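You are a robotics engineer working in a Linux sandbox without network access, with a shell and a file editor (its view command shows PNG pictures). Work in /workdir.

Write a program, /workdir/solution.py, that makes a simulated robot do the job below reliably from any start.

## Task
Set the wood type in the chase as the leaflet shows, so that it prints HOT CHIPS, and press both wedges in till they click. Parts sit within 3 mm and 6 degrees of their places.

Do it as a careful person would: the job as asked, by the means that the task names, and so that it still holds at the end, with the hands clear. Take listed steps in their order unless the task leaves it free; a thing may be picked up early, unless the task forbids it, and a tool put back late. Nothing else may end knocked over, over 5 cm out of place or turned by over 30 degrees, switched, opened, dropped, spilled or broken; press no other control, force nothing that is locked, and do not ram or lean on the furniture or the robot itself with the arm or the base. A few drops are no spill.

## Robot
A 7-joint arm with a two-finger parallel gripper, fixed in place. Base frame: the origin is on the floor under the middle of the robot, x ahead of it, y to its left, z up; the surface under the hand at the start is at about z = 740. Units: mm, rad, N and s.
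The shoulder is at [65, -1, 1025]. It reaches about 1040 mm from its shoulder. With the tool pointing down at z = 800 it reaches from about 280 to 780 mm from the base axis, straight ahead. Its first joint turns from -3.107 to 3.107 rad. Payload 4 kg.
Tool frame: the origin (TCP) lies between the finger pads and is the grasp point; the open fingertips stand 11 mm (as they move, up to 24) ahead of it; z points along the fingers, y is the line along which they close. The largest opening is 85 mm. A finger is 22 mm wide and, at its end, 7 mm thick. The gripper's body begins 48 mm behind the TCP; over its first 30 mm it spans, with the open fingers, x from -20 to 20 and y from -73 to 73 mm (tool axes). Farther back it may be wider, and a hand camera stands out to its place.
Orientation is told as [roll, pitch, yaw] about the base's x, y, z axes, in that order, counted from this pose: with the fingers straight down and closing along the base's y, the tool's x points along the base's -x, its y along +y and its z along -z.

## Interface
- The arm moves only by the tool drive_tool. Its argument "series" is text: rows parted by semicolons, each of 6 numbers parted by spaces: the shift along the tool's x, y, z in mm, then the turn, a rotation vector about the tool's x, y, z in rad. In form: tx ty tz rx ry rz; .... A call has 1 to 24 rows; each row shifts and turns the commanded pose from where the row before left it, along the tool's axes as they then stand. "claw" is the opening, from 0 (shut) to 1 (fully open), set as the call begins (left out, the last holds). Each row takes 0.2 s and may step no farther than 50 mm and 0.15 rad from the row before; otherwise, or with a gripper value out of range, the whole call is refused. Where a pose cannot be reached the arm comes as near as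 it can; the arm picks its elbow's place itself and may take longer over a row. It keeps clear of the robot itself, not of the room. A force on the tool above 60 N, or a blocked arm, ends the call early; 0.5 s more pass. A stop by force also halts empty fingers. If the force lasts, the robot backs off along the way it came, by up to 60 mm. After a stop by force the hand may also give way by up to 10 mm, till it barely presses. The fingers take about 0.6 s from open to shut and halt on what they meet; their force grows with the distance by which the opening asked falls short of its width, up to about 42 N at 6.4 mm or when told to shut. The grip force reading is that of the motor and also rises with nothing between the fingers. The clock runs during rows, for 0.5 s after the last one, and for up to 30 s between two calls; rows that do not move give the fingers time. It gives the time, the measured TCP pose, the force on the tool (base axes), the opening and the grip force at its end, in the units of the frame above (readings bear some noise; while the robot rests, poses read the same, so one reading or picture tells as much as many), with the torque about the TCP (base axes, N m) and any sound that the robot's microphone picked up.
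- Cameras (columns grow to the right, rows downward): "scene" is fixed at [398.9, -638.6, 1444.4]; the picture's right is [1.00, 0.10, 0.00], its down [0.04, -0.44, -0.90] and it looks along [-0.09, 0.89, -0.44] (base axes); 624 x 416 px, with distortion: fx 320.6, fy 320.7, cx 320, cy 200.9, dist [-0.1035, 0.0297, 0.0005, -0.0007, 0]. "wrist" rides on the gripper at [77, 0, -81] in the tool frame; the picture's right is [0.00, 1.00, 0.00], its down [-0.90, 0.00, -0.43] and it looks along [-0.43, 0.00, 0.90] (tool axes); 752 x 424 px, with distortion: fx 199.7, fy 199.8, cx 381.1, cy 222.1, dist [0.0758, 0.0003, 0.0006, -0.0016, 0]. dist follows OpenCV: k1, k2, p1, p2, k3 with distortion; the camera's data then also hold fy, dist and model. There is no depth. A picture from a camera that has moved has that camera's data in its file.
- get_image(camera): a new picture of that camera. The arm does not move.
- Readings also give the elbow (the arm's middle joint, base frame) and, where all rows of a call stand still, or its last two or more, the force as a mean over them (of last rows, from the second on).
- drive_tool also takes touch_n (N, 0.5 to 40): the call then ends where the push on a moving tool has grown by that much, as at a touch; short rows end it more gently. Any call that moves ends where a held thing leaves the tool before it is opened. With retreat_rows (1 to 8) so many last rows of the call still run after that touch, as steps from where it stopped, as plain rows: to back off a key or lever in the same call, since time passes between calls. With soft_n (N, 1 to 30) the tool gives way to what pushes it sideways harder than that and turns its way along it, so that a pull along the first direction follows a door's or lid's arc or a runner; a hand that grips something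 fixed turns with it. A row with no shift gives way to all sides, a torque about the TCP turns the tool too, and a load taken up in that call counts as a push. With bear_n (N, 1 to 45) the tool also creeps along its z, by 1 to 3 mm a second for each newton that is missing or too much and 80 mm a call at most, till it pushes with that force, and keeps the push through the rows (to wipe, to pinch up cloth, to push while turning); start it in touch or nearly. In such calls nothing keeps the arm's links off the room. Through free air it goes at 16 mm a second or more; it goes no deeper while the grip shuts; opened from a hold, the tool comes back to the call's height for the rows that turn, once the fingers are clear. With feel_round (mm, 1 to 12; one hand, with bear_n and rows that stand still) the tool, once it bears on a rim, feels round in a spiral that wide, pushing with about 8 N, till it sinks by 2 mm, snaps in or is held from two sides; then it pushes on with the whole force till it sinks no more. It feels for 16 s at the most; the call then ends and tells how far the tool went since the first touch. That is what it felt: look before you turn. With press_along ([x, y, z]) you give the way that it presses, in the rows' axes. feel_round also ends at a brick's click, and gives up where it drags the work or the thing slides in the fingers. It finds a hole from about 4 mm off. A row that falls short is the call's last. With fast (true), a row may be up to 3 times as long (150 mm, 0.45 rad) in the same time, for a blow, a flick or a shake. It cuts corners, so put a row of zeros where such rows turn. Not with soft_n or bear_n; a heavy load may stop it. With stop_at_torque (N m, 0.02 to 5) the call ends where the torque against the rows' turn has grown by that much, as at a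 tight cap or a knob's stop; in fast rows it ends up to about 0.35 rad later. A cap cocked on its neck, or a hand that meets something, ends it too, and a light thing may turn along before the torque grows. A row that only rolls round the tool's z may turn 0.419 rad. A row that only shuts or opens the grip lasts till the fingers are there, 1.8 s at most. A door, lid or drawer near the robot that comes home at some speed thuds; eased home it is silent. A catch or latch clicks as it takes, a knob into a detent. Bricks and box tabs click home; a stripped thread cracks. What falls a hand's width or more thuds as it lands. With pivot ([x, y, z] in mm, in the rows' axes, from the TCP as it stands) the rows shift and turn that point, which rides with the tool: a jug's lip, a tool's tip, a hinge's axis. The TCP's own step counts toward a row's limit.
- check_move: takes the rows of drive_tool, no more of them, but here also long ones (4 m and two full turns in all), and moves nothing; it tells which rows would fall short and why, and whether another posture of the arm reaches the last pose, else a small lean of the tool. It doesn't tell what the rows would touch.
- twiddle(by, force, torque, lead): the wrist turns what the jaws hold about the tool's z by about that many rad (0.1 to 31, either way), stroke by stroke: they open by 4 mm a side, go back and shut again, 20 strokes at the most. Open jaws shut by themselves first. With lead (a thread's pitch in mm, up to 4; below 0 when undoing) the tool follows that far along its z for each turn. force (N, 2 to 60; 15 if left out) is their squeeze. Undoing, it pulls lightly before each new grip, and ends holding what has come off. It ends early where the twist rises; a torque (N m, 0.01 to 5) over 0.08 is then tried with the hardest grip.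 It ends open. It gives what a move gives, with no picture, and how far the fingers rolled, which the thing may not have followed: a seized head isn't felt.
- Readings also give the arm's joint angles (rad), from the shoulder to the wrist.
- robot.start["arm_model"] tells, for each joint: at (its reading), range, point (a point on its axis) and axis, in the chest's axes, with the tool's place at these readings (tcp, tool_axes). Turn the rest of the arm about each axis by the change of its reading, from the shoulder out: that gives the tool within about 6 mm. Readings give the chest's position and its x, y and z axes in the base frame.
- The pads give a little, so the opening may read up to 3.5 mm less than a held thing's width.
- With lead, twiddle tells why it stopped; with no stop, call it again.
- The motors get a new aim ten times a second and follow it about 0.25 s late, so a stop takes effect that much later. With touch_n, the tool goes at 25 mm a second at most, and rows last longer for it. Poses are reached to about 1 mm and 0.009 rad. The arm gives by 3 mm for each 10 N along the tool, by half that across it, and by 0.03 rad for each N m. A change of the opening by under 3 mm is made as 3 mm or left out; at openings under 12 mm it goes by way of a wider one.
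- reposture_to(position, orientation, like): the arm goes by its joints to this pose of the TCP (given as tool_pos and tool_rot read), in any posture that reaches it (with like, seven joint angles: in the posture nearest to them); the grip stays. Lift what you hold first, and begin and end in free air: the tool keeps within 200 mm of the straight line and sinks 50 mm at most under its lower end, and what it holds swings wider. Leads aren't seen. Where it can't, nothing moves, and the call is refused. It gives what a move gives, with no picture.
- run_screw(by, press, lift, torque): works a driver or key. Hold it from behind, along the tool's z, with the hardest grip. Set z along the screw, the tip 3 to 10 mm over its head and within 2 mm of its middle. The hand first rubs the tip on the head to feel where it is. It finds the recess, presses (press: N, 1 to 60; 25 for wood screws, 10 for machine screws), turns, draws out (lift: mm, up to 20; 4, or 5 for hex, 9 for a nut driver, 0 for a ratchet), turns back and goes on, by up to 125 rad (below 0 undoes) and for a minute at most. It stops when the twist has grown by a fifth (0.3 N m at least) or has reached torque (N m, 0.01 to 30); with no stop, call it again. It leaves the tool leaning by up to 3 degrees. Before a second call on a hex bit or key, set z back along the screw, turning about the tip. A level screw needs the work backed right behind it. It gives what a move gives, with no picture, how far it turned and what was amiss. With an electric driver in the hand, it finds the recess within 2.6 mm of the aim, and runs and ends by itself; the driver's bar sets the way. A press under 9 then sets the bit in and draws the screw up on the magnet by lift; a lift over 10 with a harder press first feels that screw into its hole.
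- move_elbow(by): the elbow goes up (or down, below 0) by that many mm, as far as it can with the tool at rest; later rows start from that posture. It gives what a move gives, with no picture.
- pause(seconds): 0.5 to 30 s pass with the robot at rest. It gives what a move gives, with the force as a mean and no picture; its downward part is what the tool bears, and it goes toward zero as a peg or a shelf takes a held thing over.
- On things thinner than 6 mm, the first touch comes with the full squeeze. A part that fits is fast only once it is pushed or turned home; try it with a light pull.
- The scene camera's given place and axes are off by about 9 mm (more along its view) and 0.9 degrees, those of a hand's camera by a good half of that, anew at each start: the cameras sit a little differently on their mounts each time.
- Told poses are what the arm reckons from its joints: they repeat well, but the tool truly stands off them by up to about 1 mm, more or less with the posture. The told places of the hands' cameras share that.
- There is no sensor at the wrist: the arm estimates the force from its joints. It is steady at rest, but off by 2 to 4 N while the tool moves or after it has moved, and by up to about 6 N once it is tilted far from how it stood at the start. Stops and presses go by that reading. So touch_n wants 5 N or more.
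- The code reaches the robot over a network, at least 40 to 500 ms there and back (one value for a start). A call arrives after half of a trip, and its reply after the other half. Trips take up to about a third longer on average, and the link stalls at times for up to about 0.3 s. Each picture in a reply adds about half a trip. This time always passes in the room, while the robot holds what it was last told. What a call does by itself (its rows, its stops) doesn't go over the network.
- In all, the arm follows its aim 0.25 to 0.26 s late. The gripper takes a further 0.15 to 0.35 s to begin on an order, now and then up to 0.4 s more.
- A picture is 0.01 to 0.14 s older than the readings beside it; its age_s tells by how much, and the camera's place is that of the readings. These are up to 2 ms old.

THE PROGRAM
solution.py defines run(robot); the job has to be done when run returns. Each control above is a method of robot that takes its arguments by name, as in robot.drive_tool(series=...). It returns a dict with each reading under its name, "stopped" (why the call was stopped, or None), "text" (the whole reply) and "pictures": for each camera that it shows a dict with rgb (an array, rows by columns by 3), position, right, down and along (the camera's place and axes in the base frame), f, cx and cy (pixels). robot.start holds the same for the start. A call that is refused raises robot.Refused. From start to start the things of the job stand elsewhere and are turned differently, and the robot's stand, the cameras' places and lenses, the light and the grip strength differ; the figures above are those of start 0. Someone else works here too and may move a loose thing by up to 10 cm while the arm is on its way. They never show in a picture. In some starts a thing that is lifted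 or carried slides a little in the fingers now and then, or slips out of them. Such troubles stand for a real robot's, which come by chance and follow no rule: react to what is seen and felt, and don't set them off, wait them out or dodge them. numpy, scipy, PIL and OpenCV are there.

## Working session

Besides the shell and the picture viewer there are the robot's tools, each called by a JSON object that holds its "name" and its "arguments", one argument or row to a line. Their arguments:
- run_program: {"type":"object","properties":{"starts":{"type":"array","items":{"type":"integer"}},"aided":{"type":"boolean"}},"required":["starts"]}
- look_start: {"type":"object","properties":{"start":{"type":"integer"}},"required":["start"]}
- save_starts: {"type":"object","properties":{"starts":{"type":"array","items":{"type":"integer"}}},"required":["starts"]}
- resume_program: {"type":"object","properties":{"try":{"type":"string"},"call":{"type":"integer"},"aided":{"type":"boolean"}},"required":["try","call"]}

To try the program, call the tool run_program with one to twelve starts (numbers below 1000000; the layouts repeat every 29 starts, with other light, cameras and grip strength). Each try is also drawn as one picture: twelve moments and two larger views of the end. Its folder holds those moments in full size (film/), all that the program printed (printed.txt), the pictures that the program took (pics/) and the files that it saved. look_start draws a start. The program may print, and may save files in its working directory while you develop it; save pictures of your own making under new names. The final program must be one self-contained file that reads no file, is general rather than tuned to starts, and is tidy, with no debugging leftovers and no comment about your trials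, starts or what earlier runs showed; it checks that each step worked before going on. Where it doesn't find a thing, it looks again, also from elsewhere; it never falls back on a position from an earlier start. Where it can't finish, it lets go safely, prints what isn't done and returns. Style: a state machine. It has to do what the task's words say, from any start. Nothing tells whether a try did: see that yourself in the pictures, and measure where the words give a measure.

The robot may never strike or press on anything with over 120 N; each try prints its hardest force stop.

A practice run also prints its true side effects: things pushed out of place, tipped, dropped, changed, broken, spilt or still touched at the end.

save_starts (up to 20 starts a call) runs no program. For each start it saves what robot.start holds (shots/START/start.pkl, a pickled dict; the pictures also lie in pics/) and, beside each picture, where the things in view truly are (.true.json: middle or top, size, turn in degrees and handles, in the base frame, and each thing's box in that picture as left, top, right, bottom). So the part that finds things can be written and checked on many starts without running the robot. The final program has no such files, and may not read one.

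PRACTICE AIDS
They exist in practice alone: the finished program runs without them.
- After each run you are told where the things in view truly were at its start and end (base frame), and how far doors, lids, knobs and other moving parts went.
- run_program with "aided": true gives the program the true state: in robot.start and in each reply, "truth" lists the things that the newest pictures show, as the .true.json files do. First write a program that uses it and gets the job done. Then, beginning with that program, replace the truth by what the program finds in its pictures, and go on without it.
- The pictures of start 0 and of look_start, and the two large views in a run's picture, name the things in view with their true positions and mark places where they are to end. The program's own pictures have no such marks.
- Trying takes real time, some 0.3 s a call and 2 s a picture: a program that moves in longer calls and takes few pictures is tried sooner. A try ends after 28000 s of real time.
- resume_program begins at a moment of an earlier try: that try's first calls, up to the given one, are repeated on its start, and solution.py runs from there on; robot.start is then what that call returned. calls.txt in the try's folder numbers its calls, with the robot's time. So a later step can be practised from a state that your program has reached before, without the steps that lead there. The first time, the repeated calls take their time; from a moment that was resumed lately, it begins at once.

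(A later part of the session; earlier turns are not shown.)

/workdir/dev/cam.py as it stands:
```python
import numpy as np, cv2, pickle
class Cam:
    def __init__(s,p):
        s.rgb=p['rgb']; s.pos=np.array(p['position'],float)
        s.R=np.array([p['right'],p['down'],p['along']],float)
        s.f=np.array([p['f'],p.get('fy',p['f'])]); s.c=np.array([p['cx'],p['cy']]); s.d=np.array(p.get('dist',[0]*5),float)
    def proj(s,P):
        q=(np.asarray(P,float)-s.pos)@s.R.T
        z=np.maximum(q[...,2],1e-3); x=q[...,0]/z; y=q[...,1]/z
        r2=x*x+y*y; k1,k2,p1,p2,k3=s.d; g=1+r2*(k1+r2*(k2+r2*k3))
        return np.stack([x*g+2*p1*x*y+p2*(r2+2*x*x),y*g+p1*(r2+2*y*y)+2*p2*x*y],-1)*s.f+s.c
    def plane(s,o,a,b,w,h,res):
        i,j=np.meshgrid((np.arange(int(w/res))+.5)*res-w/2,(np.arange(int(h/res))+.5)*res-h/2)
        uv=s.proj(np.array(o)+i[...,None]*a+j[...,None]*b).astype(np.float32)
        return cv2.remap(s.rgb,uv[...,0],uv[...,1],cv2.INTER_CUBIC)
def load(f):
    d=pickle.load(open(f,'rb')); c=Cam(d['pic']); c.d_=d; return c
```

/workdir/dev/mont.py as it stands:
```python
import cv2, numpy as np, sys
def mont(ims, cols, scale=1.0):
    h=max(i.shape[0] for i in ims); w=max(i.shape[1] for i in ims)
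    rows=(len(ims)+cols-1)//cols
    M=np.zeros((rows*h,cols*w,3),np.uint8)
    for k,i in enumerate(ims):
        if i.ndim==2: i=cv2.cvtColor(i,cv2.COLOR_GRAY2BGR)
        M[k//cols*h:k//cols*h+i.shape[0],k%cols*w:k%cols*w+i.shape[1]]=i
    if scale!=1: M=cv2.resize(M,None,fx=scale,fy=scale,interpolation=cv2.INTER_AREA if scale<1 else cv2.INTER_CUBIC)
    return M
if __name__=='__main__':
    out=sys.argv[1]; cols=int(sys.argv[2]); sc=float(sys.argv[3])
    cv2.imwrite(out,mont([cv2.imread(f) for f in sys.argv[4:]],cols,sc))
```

{"name": "run_program", "arguments": {
  "starts": [6],
  "aided": true
}}

```text
start 6: the program ran to its end; ended at 180 s after 134 calls; force stops 0; side effects: type large p on the floor; picture: runs/005_start6/film.png
truly, at the start (base frame, mm): chip picture block middle [249.0, 326.0, 752.0], turned 168.0 degrees; small letter t block middle [368.0, 241.0, 752.0], turned 86.0 degrees; small letter o block middle [127.0, 613.0, 752.0], turned -120.0 degrees; small letter h block middle [209.0, 414.0, 752.0], turned 173.0 degrees; large letter s block middle [398.0, 170.0, 752.0], turned 82.0 degrees; large letter p block middle [149.0, 376.0, 752.0], turned -26.0 degrees; large letter i block middle [292.0, 266.0, 752.0], turned -19.0 degrees; large letter h block middle [185.0, 527.0, 752.0], turned -113.0 degrees; large letter c block middle [317.0, 157.0, 752.0], turned -38.0 degrees; short wedge middle [94.0, 555.0, 748.0], turned -148.0 degrees; long wedge middle [420.0, 520.0, 748.0], turned -166.0 degrees; title type leaflet middle [503.0, 645.0, 873.0], turned -47.0 degrees; tube lid middle [11.0, 633.0, 748.0], turned -45.0 degrees; tube lid middle [-52.0, 571.0, 748.0], turned -45.0 degrees
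truly, at the end (base frame, mm): chip picture block middle [194.0, 270.0, 755.0], turned 152.0 degrees; small letter t block middle [405.0, 199.0, 752.0], turned 147.0 degrees; small letter h block middle [196.0, 452.0, 755.0], turned -173.0 degrees; large letter s block middle [413.0, 160.0, 752.0], turned 137.0 degrees; large letter i block middle [349.0, 140.0, 752.0], turned -118.0 degrees; large letter h block middle [182.0, 552.0, 752.0], turned -133.0 degrees; large letter c block middle [463.0, 236.0, 752.0], turned 92.0 degrees; long wedge middle [420.0, 520.0, 748.0], turned -166.0 degrees; title type leaflet middle [503.0, 645.0, 873.0], turned -47.0 degrees; proof card middle [709.0, 362.0, 741.0], turned -52.0 degrees
 874.0] [-0.002, -0.006, -0.821] F [0.1, 0.5, 0.8] w 0.0 31.6 None []
159.8 [327.6, 454.1, 874.0] [-0.002, -0.006, -0.821] F [0.3, 0.5, 0.8] w 0.0 31.3 None []
160.6 [327.6, 454.1, 874.0] [-0.002, -0.006, -0.821] F [0.2, 0.5, 1.0] w 0.0 32.0 None []
161.4 [327.6, 454.1, 874.0] [-0.002, -0.006, -0.821] F [0.2, 0.5, 0.8] w 0.0 31.4 None []
162.1 [327.6, 454.1, 874.0] [-0.002, -0.006, -0.821] F [0.2, 0.5, 0.9] w 0.0 31.3 None []
162.9 [328.5, 454.6, 873.9] [-0.002, -0.006, -0.821] F [0.1, 0.5, 1.2] w 0.0 31.5 None []
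163.7 [328.4, 454.6, 873.8] [-0.002, -0.006, -0.821] F [0.1, 0.5, 1.4] w 0.0 31.3 None []
164.4 [328.5, 454.6, 873.9] [-0.002, -0.006, -0.821] F [0.1, 0.4, 1.3] w 0.0 31.4 None []
165.2 [328.5, 454.6, 873.9] [-0.002, -0.006, -0.821] F [0.2, 0.4, 1.3] w 0.0 31.3 None []
166.0 [328.5, 454.6, 873.9] [-0.002, -0.006, -0.821] F [0.1, 0.5, 1.4] w 0.0 31.4 None []
166.7 [328.5, 454.6, 873.9] [-0.002, -0.006, -0.821] F [0.0, 0.4, 1.4] w 0.0 31.6 None []
167.5 [328.5, 454.6, 873.9] [-0.002, -0.006, -0.821] F [0.0, 0.5, 1.3] w 0.0 31.4 None []
168.3 [328.5, 454.6, 873.9] [-0.002, -0.006, -0.821] F [0.1, 0.5, 1.4] w 0.0 31.2 None []
169.1 [328.5, 454.6, 873.9] [-0.002, -0.006, -0.821] F [0.1, 0.4, 1.3] w 0.0 31.2 None []
169.8 [328.5, 454.6, 873.9] [-0.002, -0.006, -0.821] F [0.1, 0.5, 1.4] w 0.0 31.8 None []
170.6 [327.9, 454.2, 873.8] [-0.002, -0.006, -0.821] F [0.6, 0.6, 1.5] w 0.0 31.5 None []
171.3 [327.9, 454.3, 873.7] [-0.002, -0.006, -0.821] F [0.6, 0.5, 1.5] w 0.0 31.5 None []
172.1 [327.9, 454.3, 873.7] [-0.002, -0.006, -0.821] F [0.6, 0.5, 1.4] w 0.0 31.6 None []
172.9 [327.9, 454.2, 873.7] [-0.002, -0.006, -0.821] F [0.6, 0.5, 1.4] w 0.0 31.8 None []
173.7 [327.9, 454.3, 873.7] [-0.002, -0.006, -0.821] F [0.5, 0.5, 1.3] w 0.0 31.7 None []
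174.4 [327.9, 454.2, 873.7] [-0.001, -0.005, -0.829] F [0.8, 0.8, 1.9] w 0.0 31.7 None []
175.2 [327.9, 454.3, 873.8] [-0.001, -0.005, -0.829] F [0.7, 0.7, 1.9] w 0.0 31.3 None []
175.9 [327.9, 454.3, 873.7] [-0.001, -0.005, -0.829] F [0.8, 0.8, 1.9] w 0.0 32.1 None []
176.7 [327.9, 454.3, 873.7] [-0.001, -0.005, -0.829] F [0.8, 0.6, 1.9] w 0.0 31.9 None []
177.5 [327.7, 454.3, 873.8] [-0.007, -0.004, -0.834] F [0.4, 0.8, 1.9] w 0.0 31.9 None []
178.3 [327.8, 454.3, 873.7] [-0.005, -0.003, -0.834] F [0.4, 0.6, 1.9] w 0.0 31.6 None []
179.0 [327.9, 454.4, 873.7] [-0.014, -0.002, -0.834] F [0.2, 0.7, 1.6] w 0.0 31.5 None []
179.8 [327.9, 454.3, 873.7] [-0.014, -0.002, -0.834] F [0.2, 0.6, 1.5] w 0.0 31.7 None []
```

```bash
cd /workdir; cut -c1-110 runs/005_start6/printed.txt | sed -n 1,34p; cd dev; python3 - <<'E'
from cam import *
from mont import mont
ims=[load(f'../runs/005_start6/sw{k}.pkl').rgb[90:300,250:520,::-1] for k in range(4)]
cv2.imwrite('m1.png',mont(ims,2,2.2))
E
```

```text
1.8 [340.2, 439.9, 899.7] [-0.002, 0.002, 0.0] F [0.1, 0.0, 0.4] w 85.3 0.1 None []
3.3 [360.6, 453.3, 894.0] [0.0, 0.001, 0.7] F [-1.1, 0.5, -0.1] w 85.3 0.1 None []
5.2 [384.0, 440.0, 824.1] [0.0, 0.0, -0.005] F [0.8, 0.0, -0.3] w 85.3 0.2 None []
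7.1 [371.3, 411.7, 824.8] [0.003, 0.002, -0.82] F [0.0, -0.5, 0.5] w 85.3 0.1 None []
8.3 [385.6, 396.2, 854.0] [0.0, 0.295, -0.817] F [0.3, 0.7, -0.2] w 85.3 0.1 None []
10.0 [354.1, 431.6, 841.1] [0.0, -0.297, -0.827] F [0.6, -1.0, 1.1] w 85.3 0.1 None []
12.0 [344.5, 407.4, 844.0] [-0.002, 0.0, -1.564] F [0.7, 0.0, 0.5] w 85.3 0.2 None []
13.8 [316.2, 413.3, 823.8] [0.0, 0.003, -2.396] F [0.5, -0.3, 1.6] w 85.3 0.0 None []
15.1 [299.3, 397.3, 915.1] [-0.003, 0.299, -2.389] F [-0.2, 1.0, -0.5] w 85.3 0.1 None []
16.9 [312.1, 439.9, 843.2] [0.007, 0.004, 3.138] F [0.8, -1.3, -0.5] w 85.3 0.0 None []
18.8 [318.5, 468.6, 825.0] [0.0, 0.0, 2.321] F [0.6, 0.3, 0.1] w 85.3 0.0 None []
20.1 [304.5, 483.2, 854.5] [-0.007, 0.304, 2.318] F [-0.6, -1.0, 0.3] w 85.3 0.1 None []
21.7 [336.4, 448.5, 840.3] [0.005, -0.309, 2.321] F [0.5, -0.1, 0.7] w 85.3 0.0 None []
23.6 [345.1, 473.4, 844.0] [-0.005, 0.002, 1.573] F [0.5, 0.4, 0.3] w 85.3 0.1 None []
24.7 [340.3, 440.5, 900.4] [0.0, -0.003, 1.574] F [1.0, 0.0, -1.8] w 85.3 0.0 None []
27.0 [77.4, 580.5, 778.7] [0.007, 0.003, 2.129] F [1.0, 0.3, -0.8] w 85.3 0.1 None []
30.1 [69.4, 539.2, 779.3] [-0.003, 0.003, -2.581] F [0.3, -0.2, 0.2] w 85.3 0.1 None []
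33.1 [110.5, 529.2, 779.0] [-0.003, 0.0, -1.014] F [-0.4, 1.6, -1.2] w 85.3 0.1 None []
36.2 [118.5, 570.9, 779.3] [0.0, -0.002, 0.557] F [-0.1, -1.4, 0.4] w 85.3 0.1 None []
37.3 [118.7, 570.9, 830.6] [0.002, -0.004, 0.553] F [0.5, 0.2, -0.2] w 85.3 0.1 None []
39.7 [178.0, 421.9, 796.7] [-0.002, 0.302, -0.609] F [0.3, 0.2, -0.3] w 85.3 0.0 None []
42.0 [241.8, 274.7, 769.3] [0.024, 0.309, -1.768] F [0.5, 5.2, 12.7] w 85.3 0.0 None []
45.2 [250.1, 319.3, 768.8] [0.044, 0.279, 2.943] F [3.3, -4.1, 23.4] w 85.3 0.1 None []
48.2 [258.1, 385.2, 755.7] [-0.002, 0.272, 1.359] F [-1.3, -2.7, 2.2] w 85.3 0.0 None []
49.2 [258.6, 384.0, 829.9] [-0.002, 0.0, 1.367] F [-0.1, -0.7, 0.8] w 85.3 0.2 None []
52.5 [312.9, 245.6, 762.5] [-0.003, 0.295, 3.068] F [-0.2, 0.7, 0.9] w 85.3 0.0 None []
55.6 [367.5, 241.7, 762.7] [0.007, 0.297, -1.642] F [0.0, 0.1, 0.1] w 85.3 0.1 None []
58.5 [423.0, 237.0, 762.7] [0.007, 0.304, -0.061] F [0.5, 0.3, 1.0] w 85.3 0.0 None []
59.8 [422.3, 237.2, 829.8] [-0.005, 0.0, -0.075] F [-0.6, 0.6, -0.3] w 85.3 0.1 None []
63.3 [174.2, 585.9, 763.5] [-0.002, 0.298, -0.52] F [1.3, -0.2, -0.5] w 85.3 0.1 None []
66.4 [128.0, 613.1, 763.9] [-0.004, 0.302, -2.098] F [0.9, -0.4, 0.6] w 85.3 0.1 None []
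70.1 [78.5, 639.9, 761.8] [-0.009, 0.304, 2.615] F [0.1, 0.9, 0.0] w 85.3 0.0 None []
72.1 [79.3, 640.5, 829.1] [0.003, 0.0, 2.621] F [0.5, 0.3, 0.6] w 85.3 0.1 None []
76.4 [202.2, 359.9, 763.4] [0.0, 0.3, -1.693] F [1.4, 0.5, 0.3] w 85.3 0.1 None []
```

View /workdir/dev/m1.png

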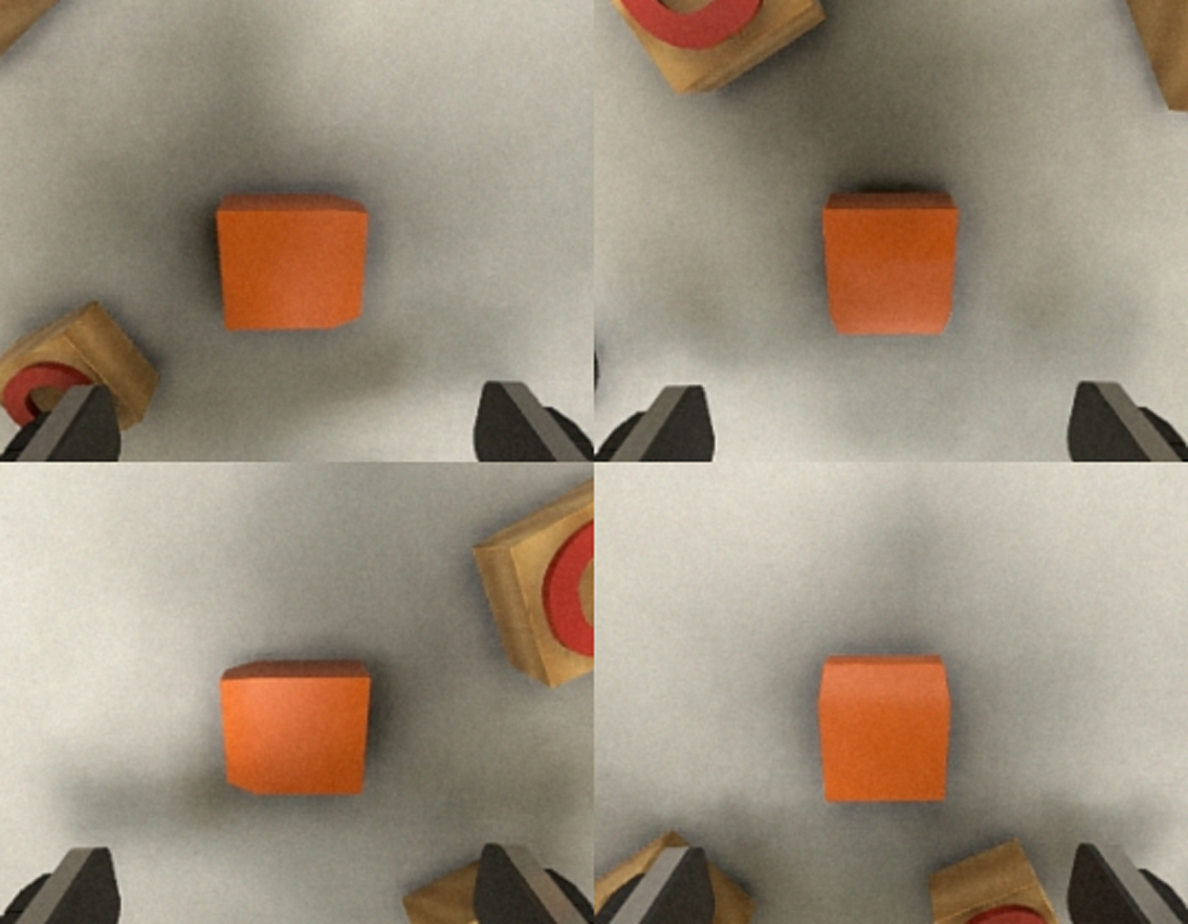

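```bash
cd /workdir/dev; python3 - <<'E'
from cam import *
from mont import mont
yaw=np.radians(-45); a=np.array([np.cos(yaw),np.sin(yaw),0]); b=np.array([a[1],-a[0],0])
ims=[]
for k in (0,2,6,9):
    c=load(f'../runs/005_start6/ch{k}.pkl')
    im=c.plane([330,440,758],a,b,280,180,0.35)[...,::-1].copy()
    im=(255*(im/255.)**0.6).astype(np.uint8)
    for x in range(-140,141,20): cv2.line(im,(int((x+140)/.35),0),(int((x+140)/.35),8),(0,0,255))
    for y in range(-80,81,20): cv2.line(im,(0,int((y+90)/.35)),(8,int((y+90)/.35)),(0,0,255))
    ims.append(im)
cv2.imwrite('m1.png',mont(ims,2,1))
E
```

```text
(no output)
```

View /workdir/dev/m1.png

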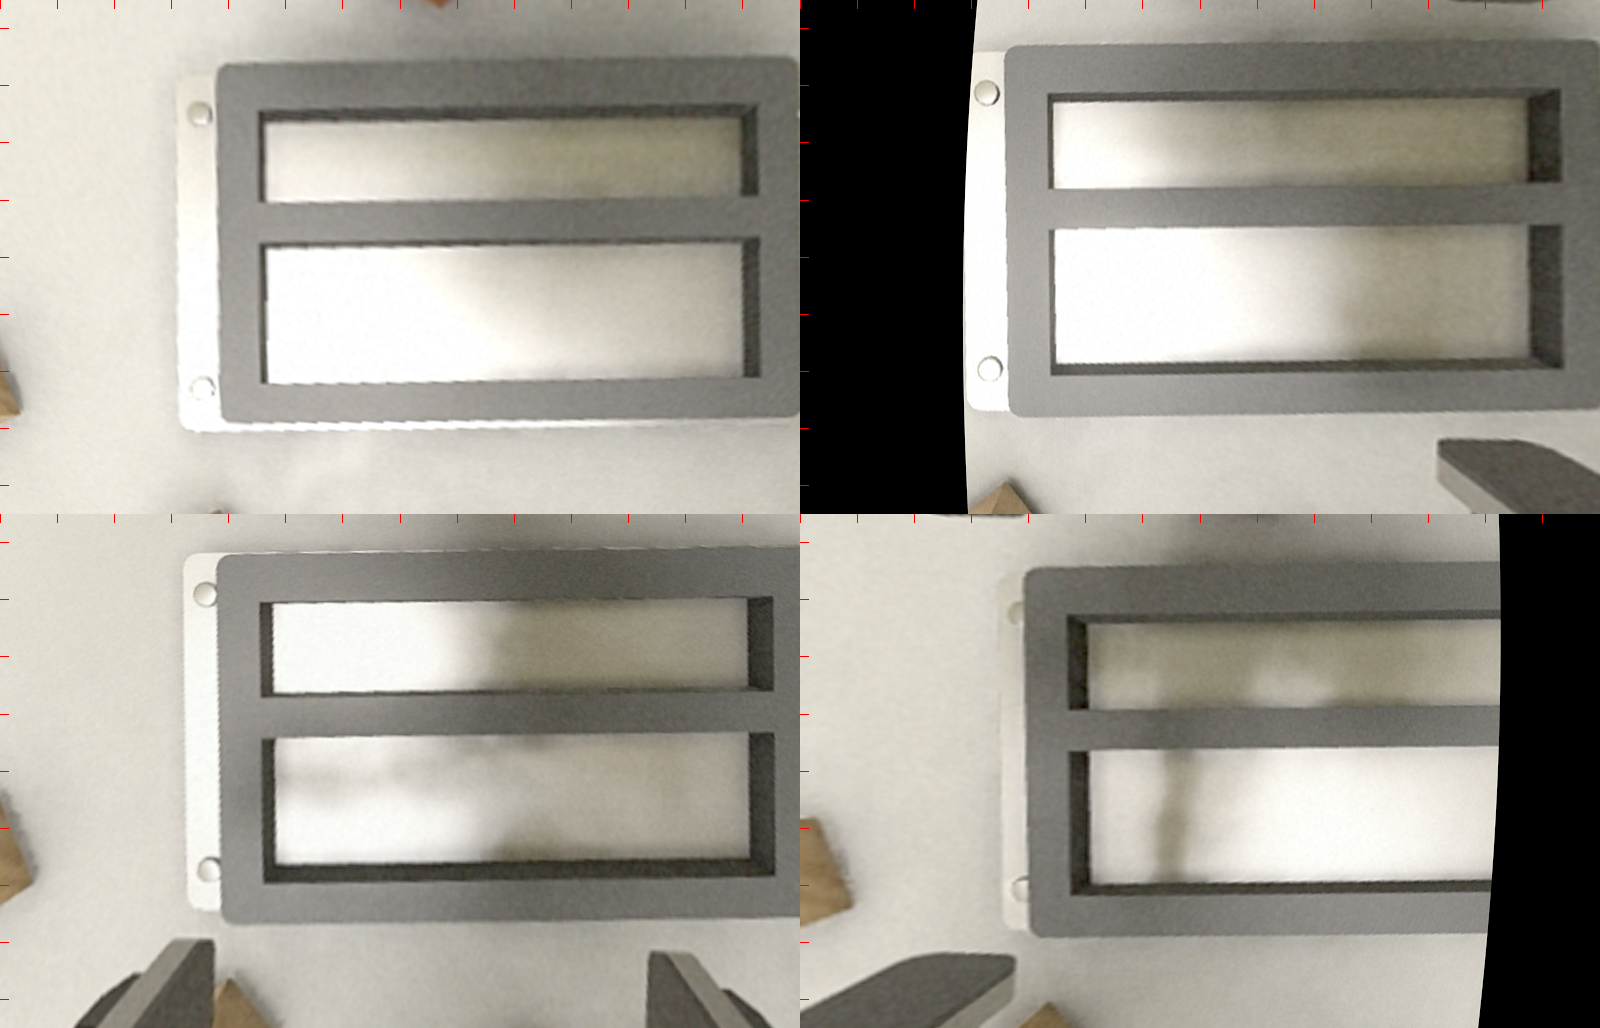

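```bash
cd /workdir/dev; cat > fitch.py <<'E'
from cam import *
import copy,sys
from scipy.optimize import least_squares
from scipy.spatial.transform import Rotation as Rot
from scipy.ndimage import map_coordinates
def corr(c,e):
    d=copy.copy(c); d.pos=c.pos+e[:3]@c.R; d.R=Rot.from_rotvec(e[3:6]/100).as_matrix()@c.R
    d.f=c.f*(1+e[6]/100); d.c=c.c+e[7:9]; d.d=c.d+np.array([e[9]/100,0,0,0,0]); return d
names='x y yaw zt zf OL OW IL y0 y1 y2 y3'.split()
def pts(g,cpos,sel=None):
    x,y,yaw,zt,zf,OL,OW,IL,y0,y1,y2,y3=g
    yaw=np.radians(yaw); A=np.array([[np.cos(yaw),np.sin(yaw),0],[-np.sin(yaw),np.cos(yaw),0],[0,0,1]]); o=np.array([x,y,0])
    cl=A@(cpos-o); E=[]
    for lo,hi in((y0,y1),(y2,y3)):
        E+=[((-IL/2,lo),(IL/2,lo),(0,1),1),((-IL/2,hi),(IL/2,hi),(0,-1),1),((-IL/2,lo),(-IL/2,hi),(1,0),1),((IL/2,lo),(IL/2,hi),(-1,0),1)]
    E+=[((-OL/2,s*OW/2),(OL/2,s*OW/2),(0,s),0) for s in(1,-1)]+[((s*OL/2,-OW/2),(s*OL/2,OW/2),(s,0),0) for s in(1,-1)]
    P=[];N=[];T=[];S=[];K=[]
    for k,(a,b,n,inner) in enumerate(E):
        a=np.array(a);b=np.array(b);n=np.array(n); m=24 if n[0]==0 else 8
        vis=(cl[:2]-a)@n>0 if sel is None else sel[k]
        S.append(vis)
        t=np.linspace(.12,.88,m)[:,None]; q=a+(b-a)*t
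        for z,kind in ([(zf,0),(zt,1)] if vis and inner else [(zf,0)] if vis else [(zt,0)]):
            P.append(np.c_[q,np.full(m,z)]); N.append(np.tile(np.r_[n,0]*(1-2*kind),(m,1))); T.append(np.tile(np.r_[n[1],-n[0],0],(m,1))); K+= [kind]*m
    return np.vstack(P)@A+o,np.vstack(N)@A,np.vstack(T)@A,S,np.array(K)
def meas(c,P,N,T,rng):
    uv=c.proj(P); t=c.proj(P+T*.5)-uv; t/=np.linalg.norm(t,axis=1)[:,None]; n=np.c_[-t[:,1],t[:,0]]
    n*=np.sign(((c.proj(P+N*.5)-uv)*n).sum(1))[:,None]
    s=np.arange(-rng-1,rng+1.01,.25)
    q=uv[:,None,None]+s[None,:,None,None]*n[:,None,None]+np.arange(-2,3)[None,None,:,None]*t[:,None,None]
    pr=map_coordinates(c.g,[q[...,1],q[...,0]],order=1,cval=np.nan).mean(2)
    d=(pr[:,8:]-pr[:,:-8]); ok=np.isfinite(d).all(1); d=np.nan_to_num(d); k=d.argmax(1); r=np.arange(len(k)); pk=d[r,k]
    w=np.clip(d-.6*pk[:,None],0,None)*(abs(np.arange(d.shape[1])-k[:,None])<8)
    off=(w*s[4:-4]).sum(1)/(w.sum(1)+1e-9)
    return uv+n*off[:,None],n,ok&(k>0)&(k<d.shape[1]-1),pk
def fit(cams,g,free,gam=1.):
    for c in cams: c.g=cv2.GaussianBlur((c.rgb.astype(np.float32).mean(2)/255)**gam,(0,0),.5)
    x=np.r_[g,np.zeros(10)]; free=np.array(free)
    for rng in(9,6,4,2,2,1.5):
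        obs=[]
        for c in cams:
            d=corr(c,x[12:]); P,N,T,S,K=pts(x[:12],d.pos); m,n,ok,pk=meas(d,P,N,T,rng)
            ok&=np.where(K==0,pk>.08,(pk>.02*(1 if gam==1 else .3))&(rng<=2)); obs.append((S,m,n,ok,K))
        def res(v):
            y=x.copy(); y[free]=v; out=[]
            for c,(S,m,n,ok,K) in zip(cams,obs):
                d=corr(c,y[12:]); out.append(((d.proj(pts(y[:12],d.pos,S)[0])-m)*n).sum(1)[ok])
            res.out=out
            return np.concatenate(out)
        r=least_squares(res,x[free],loss='cauchy',f_scale=rng/5); x[free]=r.x
    print(dict(zip(names,x[:12].round(2).tolist())),x[12:].round(2),[round(float(np.median(abs(o))),2) for o in res.out],len(r.fun))
    return x,obs,res.out
if __name__=='__main__':
    cams=[load(f'../runs/005_start6/ch{k}.pkl') for k in range(13)]
    g=[358,412,-44,756,744,200,122,172,-47,1,15,47]
    x,_,_=fit(cams,g,list(range(18)))
    x,_,_=fit(cams,x[:12],list(range(18)),2.2)
    x,_,_=fit(cams,x[:12],list(range(22)))
E
python3 fitch.py
```

```text
{'x': 357.56, 'y': 414.01, 'yaw': -45.13, 'zt': 759.92, 'zf': 748.19, 'OL': 193.69, 'OW': 104.62, 'IL': 165.99, 'y0': -38.93, 'y1': 8.19, 'y2': 21.3, 'y3': 52.28} [-0.99  0.66 11.    0.28  0.32 -1.32  0.    0.    0.    0.  ] [0.12, 0.15, 0.12, 0.14, 0.52, 0.24, 0.19, 0.2, 0.38, 0.21, 0.14, 0.12, 0.27] 3046
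{'x': 357.53, 'y': 414.08, 'yaw': -45.26, 'zt': 759.85, 'zf': 747.33, 'OL': 193.65, 'OW': 104.91, 'IL': 166.17, 'y0': -39.11, 'y1': 8.05, 'y2': 21.26, 'y3': 52.24} [-1.04  0.57 11.08  0.28  0.35 -1.56  0.    0.    0.    0.  ] [0.13, 0.24, 0.13, 0.12, 0.29, 0.27, 0.21, 0.22, 0.35, 0.2, 0.17, 0.12, 0.25] 2548
{'x': 357.59, 'y': 413.62, 'yaw': -45.37, 'zt': 759.97, 'zf': 748.29, 'OL': 196.31, 'OW': 105.95, 'IL': 168.17, 'y0': -39.4, 'y1': 8.3, 'y2': 21.56, 'y3': 52.95} [-1.05  0.78 11.36 -0.18  0.54 -1.74 -1.27 -0.32 -1.37 -0.56] [0.11, 0.16, 0.12, 0.11, 0.39, 0.29, 0.15, 0.24, 0.4, 0.2, 0.15, 0.13, 0.21] 3043
```

```bash
cd /workdir/dev; cat > t1.py <<'E'
from fitch import *
from mont import mont
cams=[load(f'../runs/005_start6/ch{k}.pkl') for k in range(13)]
for c in cams: c.pos=c.pos+np.array([-1,.6,11])@c.R
g=[362.2,418.6,-45.2,760,748,194,119,166,-45.5,1.6,14.7,45.6]
x,_,_=fit(cams,g,list(range(18)),2.2)
x,_,_=fit(cams,x[:12],list(range(22)))
x,obs,res=fit(cams,g,list(range(18)))
ims=[]
for k in (2,4,8,9):
    c=cams[k]; d=corr(c,x[12:]); P=pts(x[:12],d.pos)[0]; uv=d.proj(P)
    im=cv2.resize((255*(c.rgb[...,::-1]/255.)**.6).astype(np.uint8),None,fx=2,fy=2,interpolation=cv2.INTER_CUBIC)
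    for p,ok in zip(uv,obs[k][3]): cv2.circle(im,(int(p[0]*2+1),int(p[1]*2+1)),1,(0,0,255) if ok else (255,0,0),-1)
    ims.append(im[0:650,400:1150])
cv2.imwrite('m1.png',mont(ims,2,1))
E
python3 t1.py
```

```text
{'x': 362.91, 'y': 419.43, 'yaw': -45.36, 'zt': 759.89, 'zf': 747.37, 'OL': 193.56, 'OW': 120.14, 'IL': 166.15, 'y0': -46.72, 'y1': 0.42, 'y2': 13.63, 'y3': 44.6} [-0.04 -0.08  0.05  0.3   0.39 -1.72  0.    0.    0.    0.  ] [0.13, 0.25, 0.13, 0.13, 0.33, 0.27, 0.22, 0.21, 0.33, 0.19, 0.15, 0.11, 0.23] 2644
{'x': 363.13, 'y': 419.12, 'yaw': -45.43, 'zt': 759.95, 'zf': 748.25, 'OL': 196.35, 'OW': 121.68, 'IL': 168.22, 'y0': -47.26, 'y1': 0.46, 'y2': 13.73, 'y3': 45.13} [-0.07  0.19  0.26 -0.22  0.59 -1.85 -1.25 -0.4  -1.41 -0.46] [0.11, 0.19, 0.12, 0.1, 0.39, 0.29, 0.17, 0.22, 0.39, 0.18, 0.15, 0.13, 0.2] 3096
{'x': 363.03, 'y': 419.47, 'yaw': -45.14, 'zt': 759.91, 'zf': 748.16, 'OL': 193.67, 'OW': 120.09, 'IL': 165.97, 'y0': -46.67, 'y1': 0.45, 'y2': 13.57, 'y3': 44.55} [ 0.02  0.06  0.02  0.26  0.34 -1.35  0.    0.    0.    0.  ] [0.11, 0.17, 0.12, 0.13, 0.53, 0.23, 0.21, 0.2, 0.37, 0.19, 0.15, 0.12, 0.25] 3106
```

View /workdir/dev/m1.png

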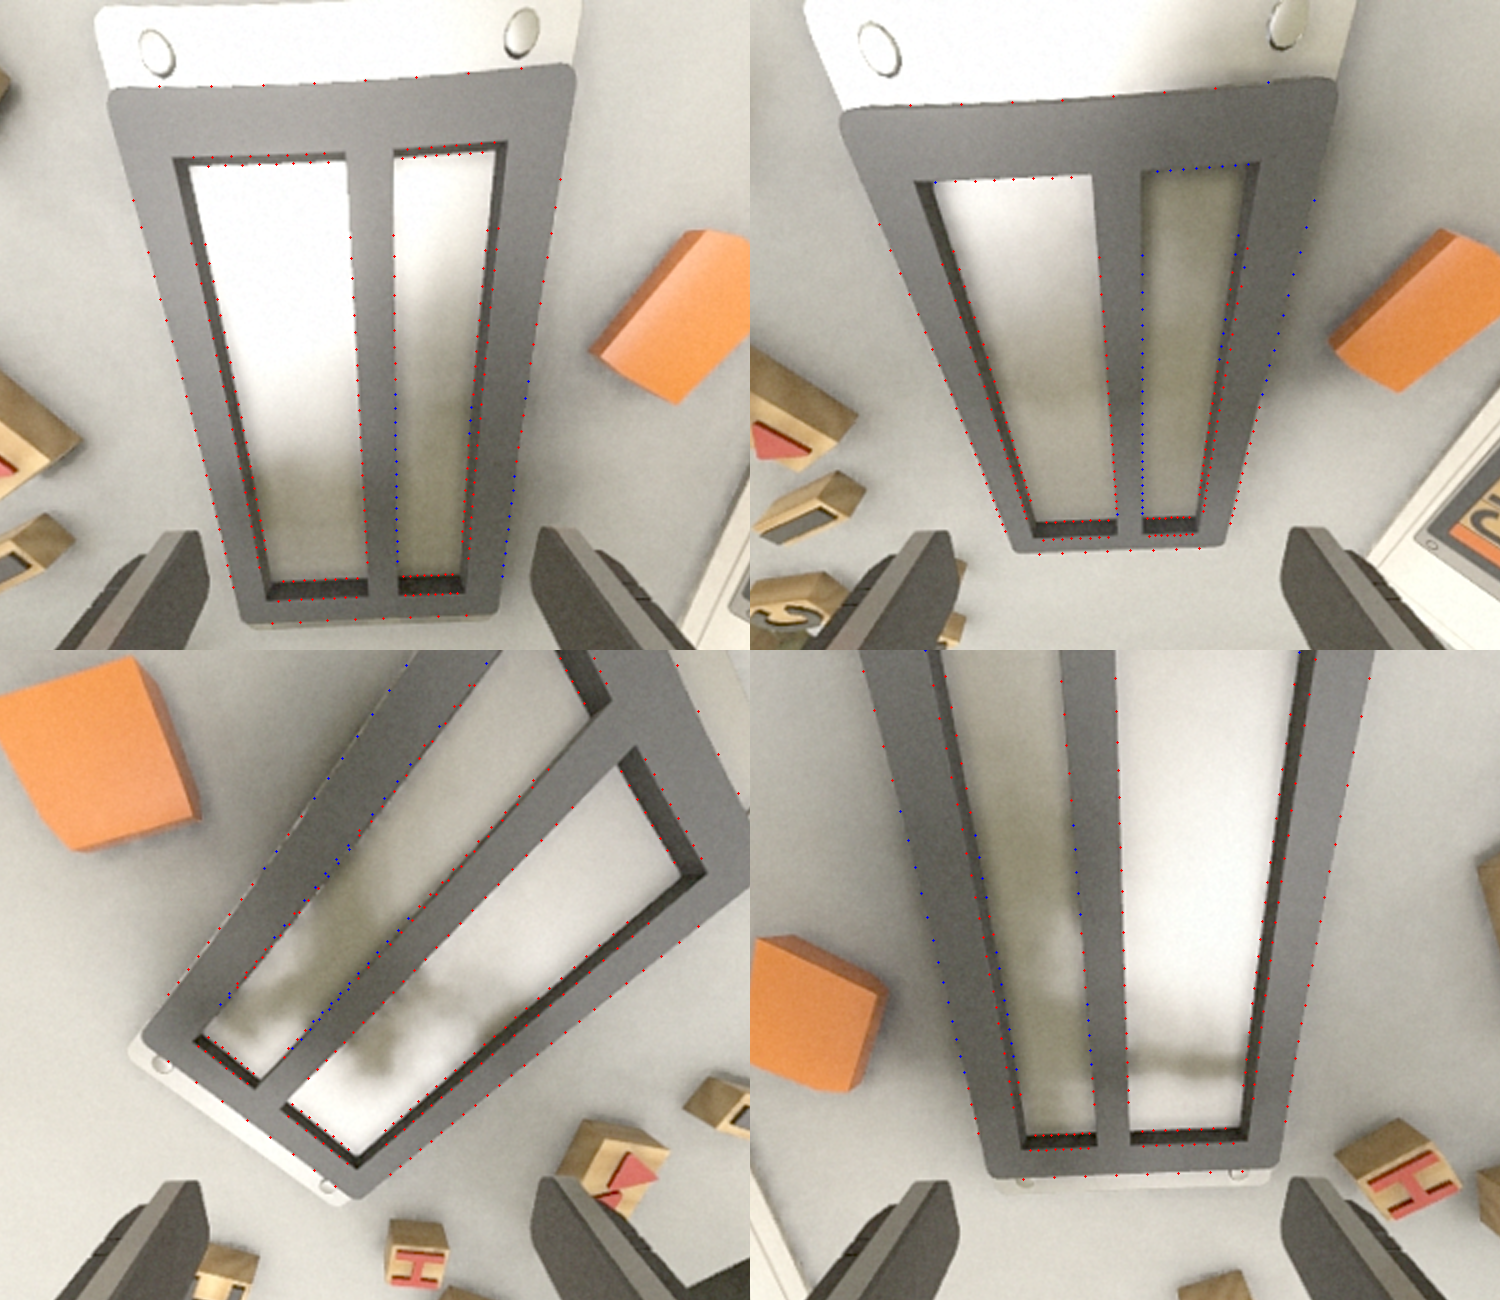

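```bash
cd /workdir; cat > dev/lib0.py <<'E'
import numpy as np, cv2, pickle, time
from scipy.spatial.transform import Rotation as Rot
R0=np.diag([-1.,1,-1])
def rmat(rpy): return Rot.from_euler('xyz',rpy).as_matrix()@R0
class Arm:
    def __init__(s,robot):
        s.r=robot; s.last=robot.start; s.sync(); s.quiet=False
    def sync(s):
        s.cp=s.p; s.cR=s.R; s.yaw=s.last['tool_rot'][2]
        az=np.arctan2(s.cp[1],s.cp[0]-60); s.yaw=az-(az-s.yaw)%(2*np.pi)
    @property
    def p(s): return np.array(s.last['tool_pos'],float)
    @property
    def R(s): return rmat(s.last['tool_rot'])
    def go(s,p,rpy,step=45,turn=.14,**kw):
        p=np.array(p,float); e0=Rot.from_matrix(s.cR@R0).as_euler('xyz'); e0[2]+=np.round((s.yaw-e0[2])/2/np.pi)*2*np.pi
        e1=np.array(rpy,float)
        n=max(1,int(np.ceil(max(np.linalg.norm(p-s.cp)/step,np.linalg.norm(e1-e0)/turn))))
        rows=[]; p0=s.cp
        for i in range(1,n+1):
            q=p0+(p-p0)*i/n; R=rmat(e0+(e1-e0)*i/n)
            rows.append(np.r_[s.cR.T@(q-s.cp),Rot.from_matrix(s.cR.T@R).as_rotvec()]); s.cp=q; s.cR=R
        s.yaw=e1[2]
        while rows:
            s.drive(rows[:24],**kw); rows=rows[24:]
            if s.last['stopped']: s.sync(); break
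        return s.last
    def drive(s,rows,**kw):
        s.last=s.r.drive_tool(series='; '.join(' '.join('%.5f'%v for v in r) for r in rows),**kw)
        l=s.last
        if not s.quiet: print(l['clock'],l['tool_pos'],l['tool_rot'],'e',(s.cR.T@(s.p-s.cp)).round(1),(Rot.from_matrix(s.cR.T@s.R).as_rotvec()*1000).round(),'F',l['force'],'w',l['grip_width'],l['finger_force'],l['stopped'] or '')
        return l
    def pic(s,name,cam='wrist'):
        r=s.r.get_image(camera=cam)
        pickle.dump({'pic':r['pictures'][cam],'truth':r.get('truth'),'pos':s.last['tool_pos'],'rot':s.last['tool_rot'],'w':s.last['grip_width']},open(name+'.pkl','wb'))
        return r
E
cat dev/lib0.py > solution.py; cat >> solution.py <<'E'
def run(robot):
    a=Arm(robot); rng=np.random.default_rng(0)
    y=np.radians(-45); p=np.array([360,420,850.]); a.go(p,[0,0,y])
    for w in (1,0.65,0.54,0.35,0.0):
        a.drive([np.zeros(6)],claw=w); a.pic('f%d'%(w*100))
    ty=rmat([0,0,y])[:,1]
    print('lateral 2mm')
    for i in range(8): a.go(p+ty*2*((i+1)%2),[0,0,y])
    print('down 3mm')
    for i in range(8): a.go(p-[0,0,3*(i+1)],[0,0,y])
    print('down/up 15 slow')
    for i in range(6): a.go(p-[0,0,15*(i%2)],[0,0,y],step=2)
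    print('hold')
    for i in range(3):
        a.go(p+[0,0,30*((i+1)%2)],[0,0,y]); a.drive([np.zeros(6)]*4)
    print('touch')
    for i in range(4): a.go(p-[0,0,15*(i%2)],[0,0,y],step=2,touch_n=6)
    print('roll')
    for i in range(6): a.go(p,[0,0,y+.03*((i+1)%2)])
E
```

```text
(no output)
```

{"name": "run_program", "arguments": {
  "starts": [6]
}}

```text
start 6: the program ran to its end; ended at 56 s after 49 calls; force stops 0; side effects: none; picture: runs/006_start6/film.png
truly, at the start (base frame, mm): chip picture block middle [249.0, 326.0, 752.0], turned 168.0 degrees; small letter t block middle [368.0, 241.0, 752.0], turned 86.0 degrees; small letter o block middle [127.0, 613.0, 752.0], turned -120.0 degrees; small letter h block middle [209.0, 414.0, 752.0], turned 173.0 degrees; large letter s block middle [398.0, 170.0, 752.0], turned 82.0 degrees; large letter p block middle [149.0, 376.0, 752.0], turned -26.0 degrees; large letter i block middle [292.0, 266.0, 752.0], turned -19.0 degrees; large letter h block middle [185.0, 527.0, 752.0], turned -113.0 degrees; large letter c block middle [317.0, 157.0, 752.0], turned -38.0 degrees; short wedge middle [94.0, 555.0, 748.0], turned -148.0 degrees; long wedge middle [420.0, 520.0, 748.0], turned -166.0 degrees; title type leaflet middle [503.0, 645.0, 873.0], turned -47.0 degrees; tube lid middle [11.0, 633.0, 748.0], turned -45.0 degrees; tube lid middle [-52.0, 571.0, 748.0], turned -45.0 degrees
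truly, at the end (base frame, mm): chip picture block middle [249.0, 326.0, 752.0], turned 168.0 degrees; small letter t block middle [368.0, 241.0, 752.0], turned 86.0 degrees; small letter o block middle [127.0, 613.0, 752.0], turned -120.0 degrees; small letter h block middle [209.0, 414.0, 752.0], turned 173.0 degrees; large letter s block middle [398.0, 170.0, 752.0], turned 82.0 degrees; large letter p block middle [149.0, 376.0, 752.0], turned -26.0 degrees; large letter i block middle [292.0, 266.0, 752.0], turned -19.0 degrees; large letter h block middle [185.0, 527.0, 752.0], turned -113.0 degrees; large letter c block middle [317.0, 157.0, 752.0], turned -38.0 degrees; short wedge middle [94.0, 555.0, 748.0], turned -148.0 degrees; long wedge middle [420.0, 520.0, 748.0], turned -166.0 degrees; title type leaflet middle [503.0, 645.0, 873.0], turned -47.0 degrees; proof card middle [709.0, 362.0, 741.0], turned -52.0 degrees; tube lid middle [73.0, 695.0, 748.0], turned -45.0 degrees; ink tin middle [797.0, 443.0, 762.0], turned -45.0 degrees
19.8, 850.7] [0.002, -0.004, -0.785] e [ 0.1 -0.4 -0.7] [-2. -4. -0.] F [0.6, -0.5, -0.2] w 0.0 31.0 
25.6 [359.9, 419.6, 834.7] [0.002, -0.005, -0.785] e [-0.2 -0.4  0.3] [-2. -5. -0.] F [0.4, 0.0, -0.4] w 0.0 31.7 
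27.9 [360.2, 419.6, 850.4] [0.002, -0.005, -0.785] e [-0.4 -0.1 -0.4] [-2. -5. -0.] F [0.3, -0.3, 0.2] w 0.0 31.5 
30.0 [360.0, 419.5, 835.0] [0.002, -0.005, -0.785] e [-0.4 -0.4  0. ] [-2. -5. -0.] F [0.9, -0.9, 1.2] w 0.0 31.9 
32.2 [359.9, 419.6, 850.6] [0.002, -0.004, -0.785] e [-0.2 -0.4 -0.6] [-2. -4. -0.] F [0.8, -0.8, -0.7] w 0.0 31.9 
34.4 [359.8, 419.4, 834.7] [0.002, -0.005, -0.785] e [-0.3 -0.6  0.3] [-2. -5. -0.] F [0.7, 0.3, -0.1] w 0.0 31.8 
hold
35.2 [359.4, 419.9, 880.8] [0.002, 0.0, -0.784] e [ 0.4 -0.5 -0.8] [-2.  0. -1.] F [0.1, 0.4, -0.5] w 0.0 31.6 
36.6 [359.8, 419.7, 879.8] [-0.002, 0.0, -0.784] e [-0.1 -0.4  0.2] [ 2. -0. -1.] F [0.1, -0.3, -0.5] w 0.0 31.9 
37.4 [360.3, 420.1, 850.1] [-0.002, 0.0, -0.785] e [-0.1  0.3 -0.1] [ 2. -0. -0.] F [0.4, 0.4, -0.1] w 0.0 31.9 
38.7 [360.3, 419.7, 849.8] [-0.002, 0.0, -0.783] e [-0.4  0.   0.2] [ 2. -0. -2.] F [-0.1, 0.1, 0.0] w 0.0 31.5 
39.5 [359.6, 419.4, 880.6] [0.002, 0.002, -0.783] e [-0.1 -0.7 -0.6] [-2.  2. -2.] F [1.1, 0.3, 0.3] w 0.0 31.6 
40.9 [359.5, 419.4, 879.6] [-0.002, 0.0, -0.784] e [-0.1 -0.8  0.4] [ 2. -0. -1.] F [1.3, 0.2, 0.3] w 0.0 32.3 
touch
44.4 [359.7, 419.7, 849.1] [-0.002, 0.0, -0.784] e [-0.  -0.4  0.9] [ 2. -0. -1.] F [-0.7, 1.1, 0.6] w 0.0 31.8 
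46.6 [360.0, 419.8, 834.8] [-0.002, 0.0, -0.784] e [-0.1 -0.1  0.2] [ 2. -0. -1.] F [-0.4, 1.7, 0.6] w 0.0 31.9 
48.7 [360.0, 419.4, 849.8] [0.0, 0.0, -0.784] e [-0.4 -0.4  0.2] [ 0.  0. -1.] F [-0.2, 0.1, -0.3] w 0.0 31.4 
50.9 [360.2, 419.6, 834.8] [-0.002, 0.0, -0.784] e [-0.4 -0.1  0.2] [ 2. -0. -1.] F [-0.1, 0.4, -1.1] w 0.0 31.8 
roll
51.7 [359.5, 420.2, 850.2] [-0.002, 0.0, -0.757] e [ 0.5 -0.2 -0.2] [2. 0. 2.] F [-1.0, -0.5, -1.8] w 0.0 31.5 
52.4 [360.0, 419.8, 849.9] [-0.002, 0.0, -0.785] e [-0.1 -0.1  0.1] [ 2. -0. -0.] F [-0.6, -0.6, -1.1] w 0.0 32.2 
53.2 [359.9, 419.7, 849.7] [-0.002, 0.0, -0.757] e [-0.1 -0.3  0.3] [2. 0. 2.] F [-0.9, -0.3, -1.3] w 0.0 31.8 
54.0 [360.1, 419.7, 850.0] [-0.001, 0.0, -0.786] e [-0.3 -0.1  0. ] [1. 0. 1.] F [-1.2, -0.5, -0.8] w 0.0 31.9 
54.7 [359.9, 419.7, 849.8] [-0.002, 0.0, -0.757] e [-0.1 -0.3  0.2] [2. 0. 2.] F [-1.0, -0.6, -0.8] w 0.0 31.6 
55.5 [360.0, 419.7, 850.0] [-0.002, 0.0, -0.784] e [-0.2 -0.2  0. ] [ 2. -0. -1.] F [-1.2, -0.6, -0.3] w 0.0 31.6
```

```bash
cd /workdir; head -25 runs/006_start6/printed.txt | cut -c1-130; cd dev; python3 - <<'E'
from cam import *
from mont import mont
ims=[(255*(load(f'../runs/006_start6/f{k}.pkl').rgb[200:424,220:540,::-1]/255.)**.55).astype(np.uint8) for k in (100,54,35,0)]
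cv2.imwrite('m1.png',mont(ims,2,2.2))
E
```

```text
1.8 [360.6, 419.6, 850.7] [-0.002, -0.003, -0.789] e [-0.7  0.1 -0.7] [ 2. -3.  4.] F [0.1, 0.1, 0.2] w 85.3 0.0 
2.5 [359.6, 419.6, 849.8] [0.002, -0.005, -0.785] e [-0.  -0.6  0.2] [-2. -5. -0.] F [0.4, -0.2, -0.1] w 85.3 0.1 
3.8 [359.6, 419.6, 849.8] [0.002, -0.005, -0.785] e [-0.  -0.6  0.2] [-2. -5. -0.] F [0.3, 0.0, -0.1] w 55.2 0.0 
5.3 [359.6, 419.6, 849.9] [0.002, -0.005, -0.785] e [-0.  -0.6  0.1] [-2. -5. -0.] F [0.4, 0.0, -0.1] w 46.0 0.1 
6.6 [359.6, 419.6, 849.8] [0.002, -0.005, -0.785] e [-0.  -0.6  0.2] [-2. -5. -0.] F [0.4, -0.1, -0.1] w 30.0 0.0 
7.9 [359.6, 419.6, 849.8] [0.002, -0.005, -0.785] e [-0.  -0.6  0.2] [-2. -5. -0.] F [0.4, -0.1, -0.2] w 0.0 32.0 
lateral 2mm
8.8 [360.8, 421.7, 849.8] [0.002, -0.005, -0.785] e [ 0.6 -0.2  0.2] [-2. -5. -0.] F [0.7, 0.1, -0.4] w 0.0 31.8 
9.5 [360.5, 420.2, 849.8] [0.002, -0.005, -0.785] e [-0.2  0.5  0.2] [-2. -5. -0.] F [0.7, 0.0, -0.3] w 0.0 32.0 
10.3 [361.1, 421.3, 849.8] [0.002, -0.005, -0.785] e [ 0.1 -0.3  0.2] [-2. -5. -0.] F [0.0, -1.0, 0.1] w 0.0 31.9 
11.1 [360.5, 420.1, 849.7] [0.002, -0.005, -0.785] e [-0.3  0.4  0.3] [-2. -5. -0.] F [0.2, -0.6, 0.2] w 0.0 31.9 
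11.8 [361.5, 421.7, 850.1] [0.002, -0.005, -0.785] e [ 0.1  0.3 -0.1] [-2. -5. -0.] F [0.3, -0.8, 0.9] w 0.0 32.4 
12.6 [359.9, 420.0, 850.2] [0.002, -0.005, -0.785] e [ 0.1 -0.1 -0.2] [-2. -5. -0.] F [0.3, -0.6, 0.9] w 0.0 31.4 
13.5 [361.4, 421.5, 850.1] [0.002, -0.004, -0.785] e [ 0.1  0.1 -0.1] [-2. -4. -0.] F [-0.4, -0.9, 1.3] w 0.0 32.4 
14.3 [359.8, 419.9, 850.2] [0.002, -0.005, -0.785] e [ 0.1 -0.2 -0.2] [-2. -5. -0.] F [0.0, -0.6, 0.8] w 0.0 31.3 
down 3mm
15.0 [360.0, 419.8, 846.8] [0.002, -0.005, -0.785] e [-0.1 -0.1  0.2] [-2. -5. -0.] F [0.1, -0.1, 1.0] w 0.0 32.1 
15.8 [360.1, 420.0, 844.8] [0.002, -0.005, -0.785] e [-0.1  0.1 -0.8] [-2. -5. -0.] F [-0.1, -0.1, 1.9] w 0.0 31.8 
16.6 [359.0, 419.7, 841.2] [0.002, -0.005, -0.785] e [ 0.5 -0.9 -0.2] [-2. -5. -0.] F [0.3, 0.0, 1.9] w 0.0 31.8 
17.3 [359.3, 419.6, 838.0] [0.002, -0.005, -0.785] e [ 0.2 -0.8  0. ] [-2. -5. -0.] F [0.2, 0.7, 1.8] w 0.0 31.6 
18.1 [359.7, 420.2, 834.9] [0.002, -0.004, -0.785] e [ 0.4 -0.1  0.1] [-2. -4. -0.] F [0.3, 0.9, 0.2] w 0.0 31.9 
18.9 [359.8, 420.0, 832.3] [0.002, -0.005, -0.785] e [ 0.1 -0.1 -0.3] [-2. -5. -0.] F [0.3, 0.5, 0.1] w 0.0 32.1 
19.6 [359.9, 420.3, 828.6] [0.002, -0.005, -0.785] e [0.3 0.1 0.4] [-2. -5. -0.] F [0.0, 1.0, -0.2] w 0.0 31.1 
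20.4 [359.9, 420.3, 826.7] [0.002, -0.005, -0.785] e [ 0.3  0.1 -0.7] [-2. -5. -0.] F [0.3, 0.7, 0.1] w 0.0 31.4 
down/up 15 slow
```

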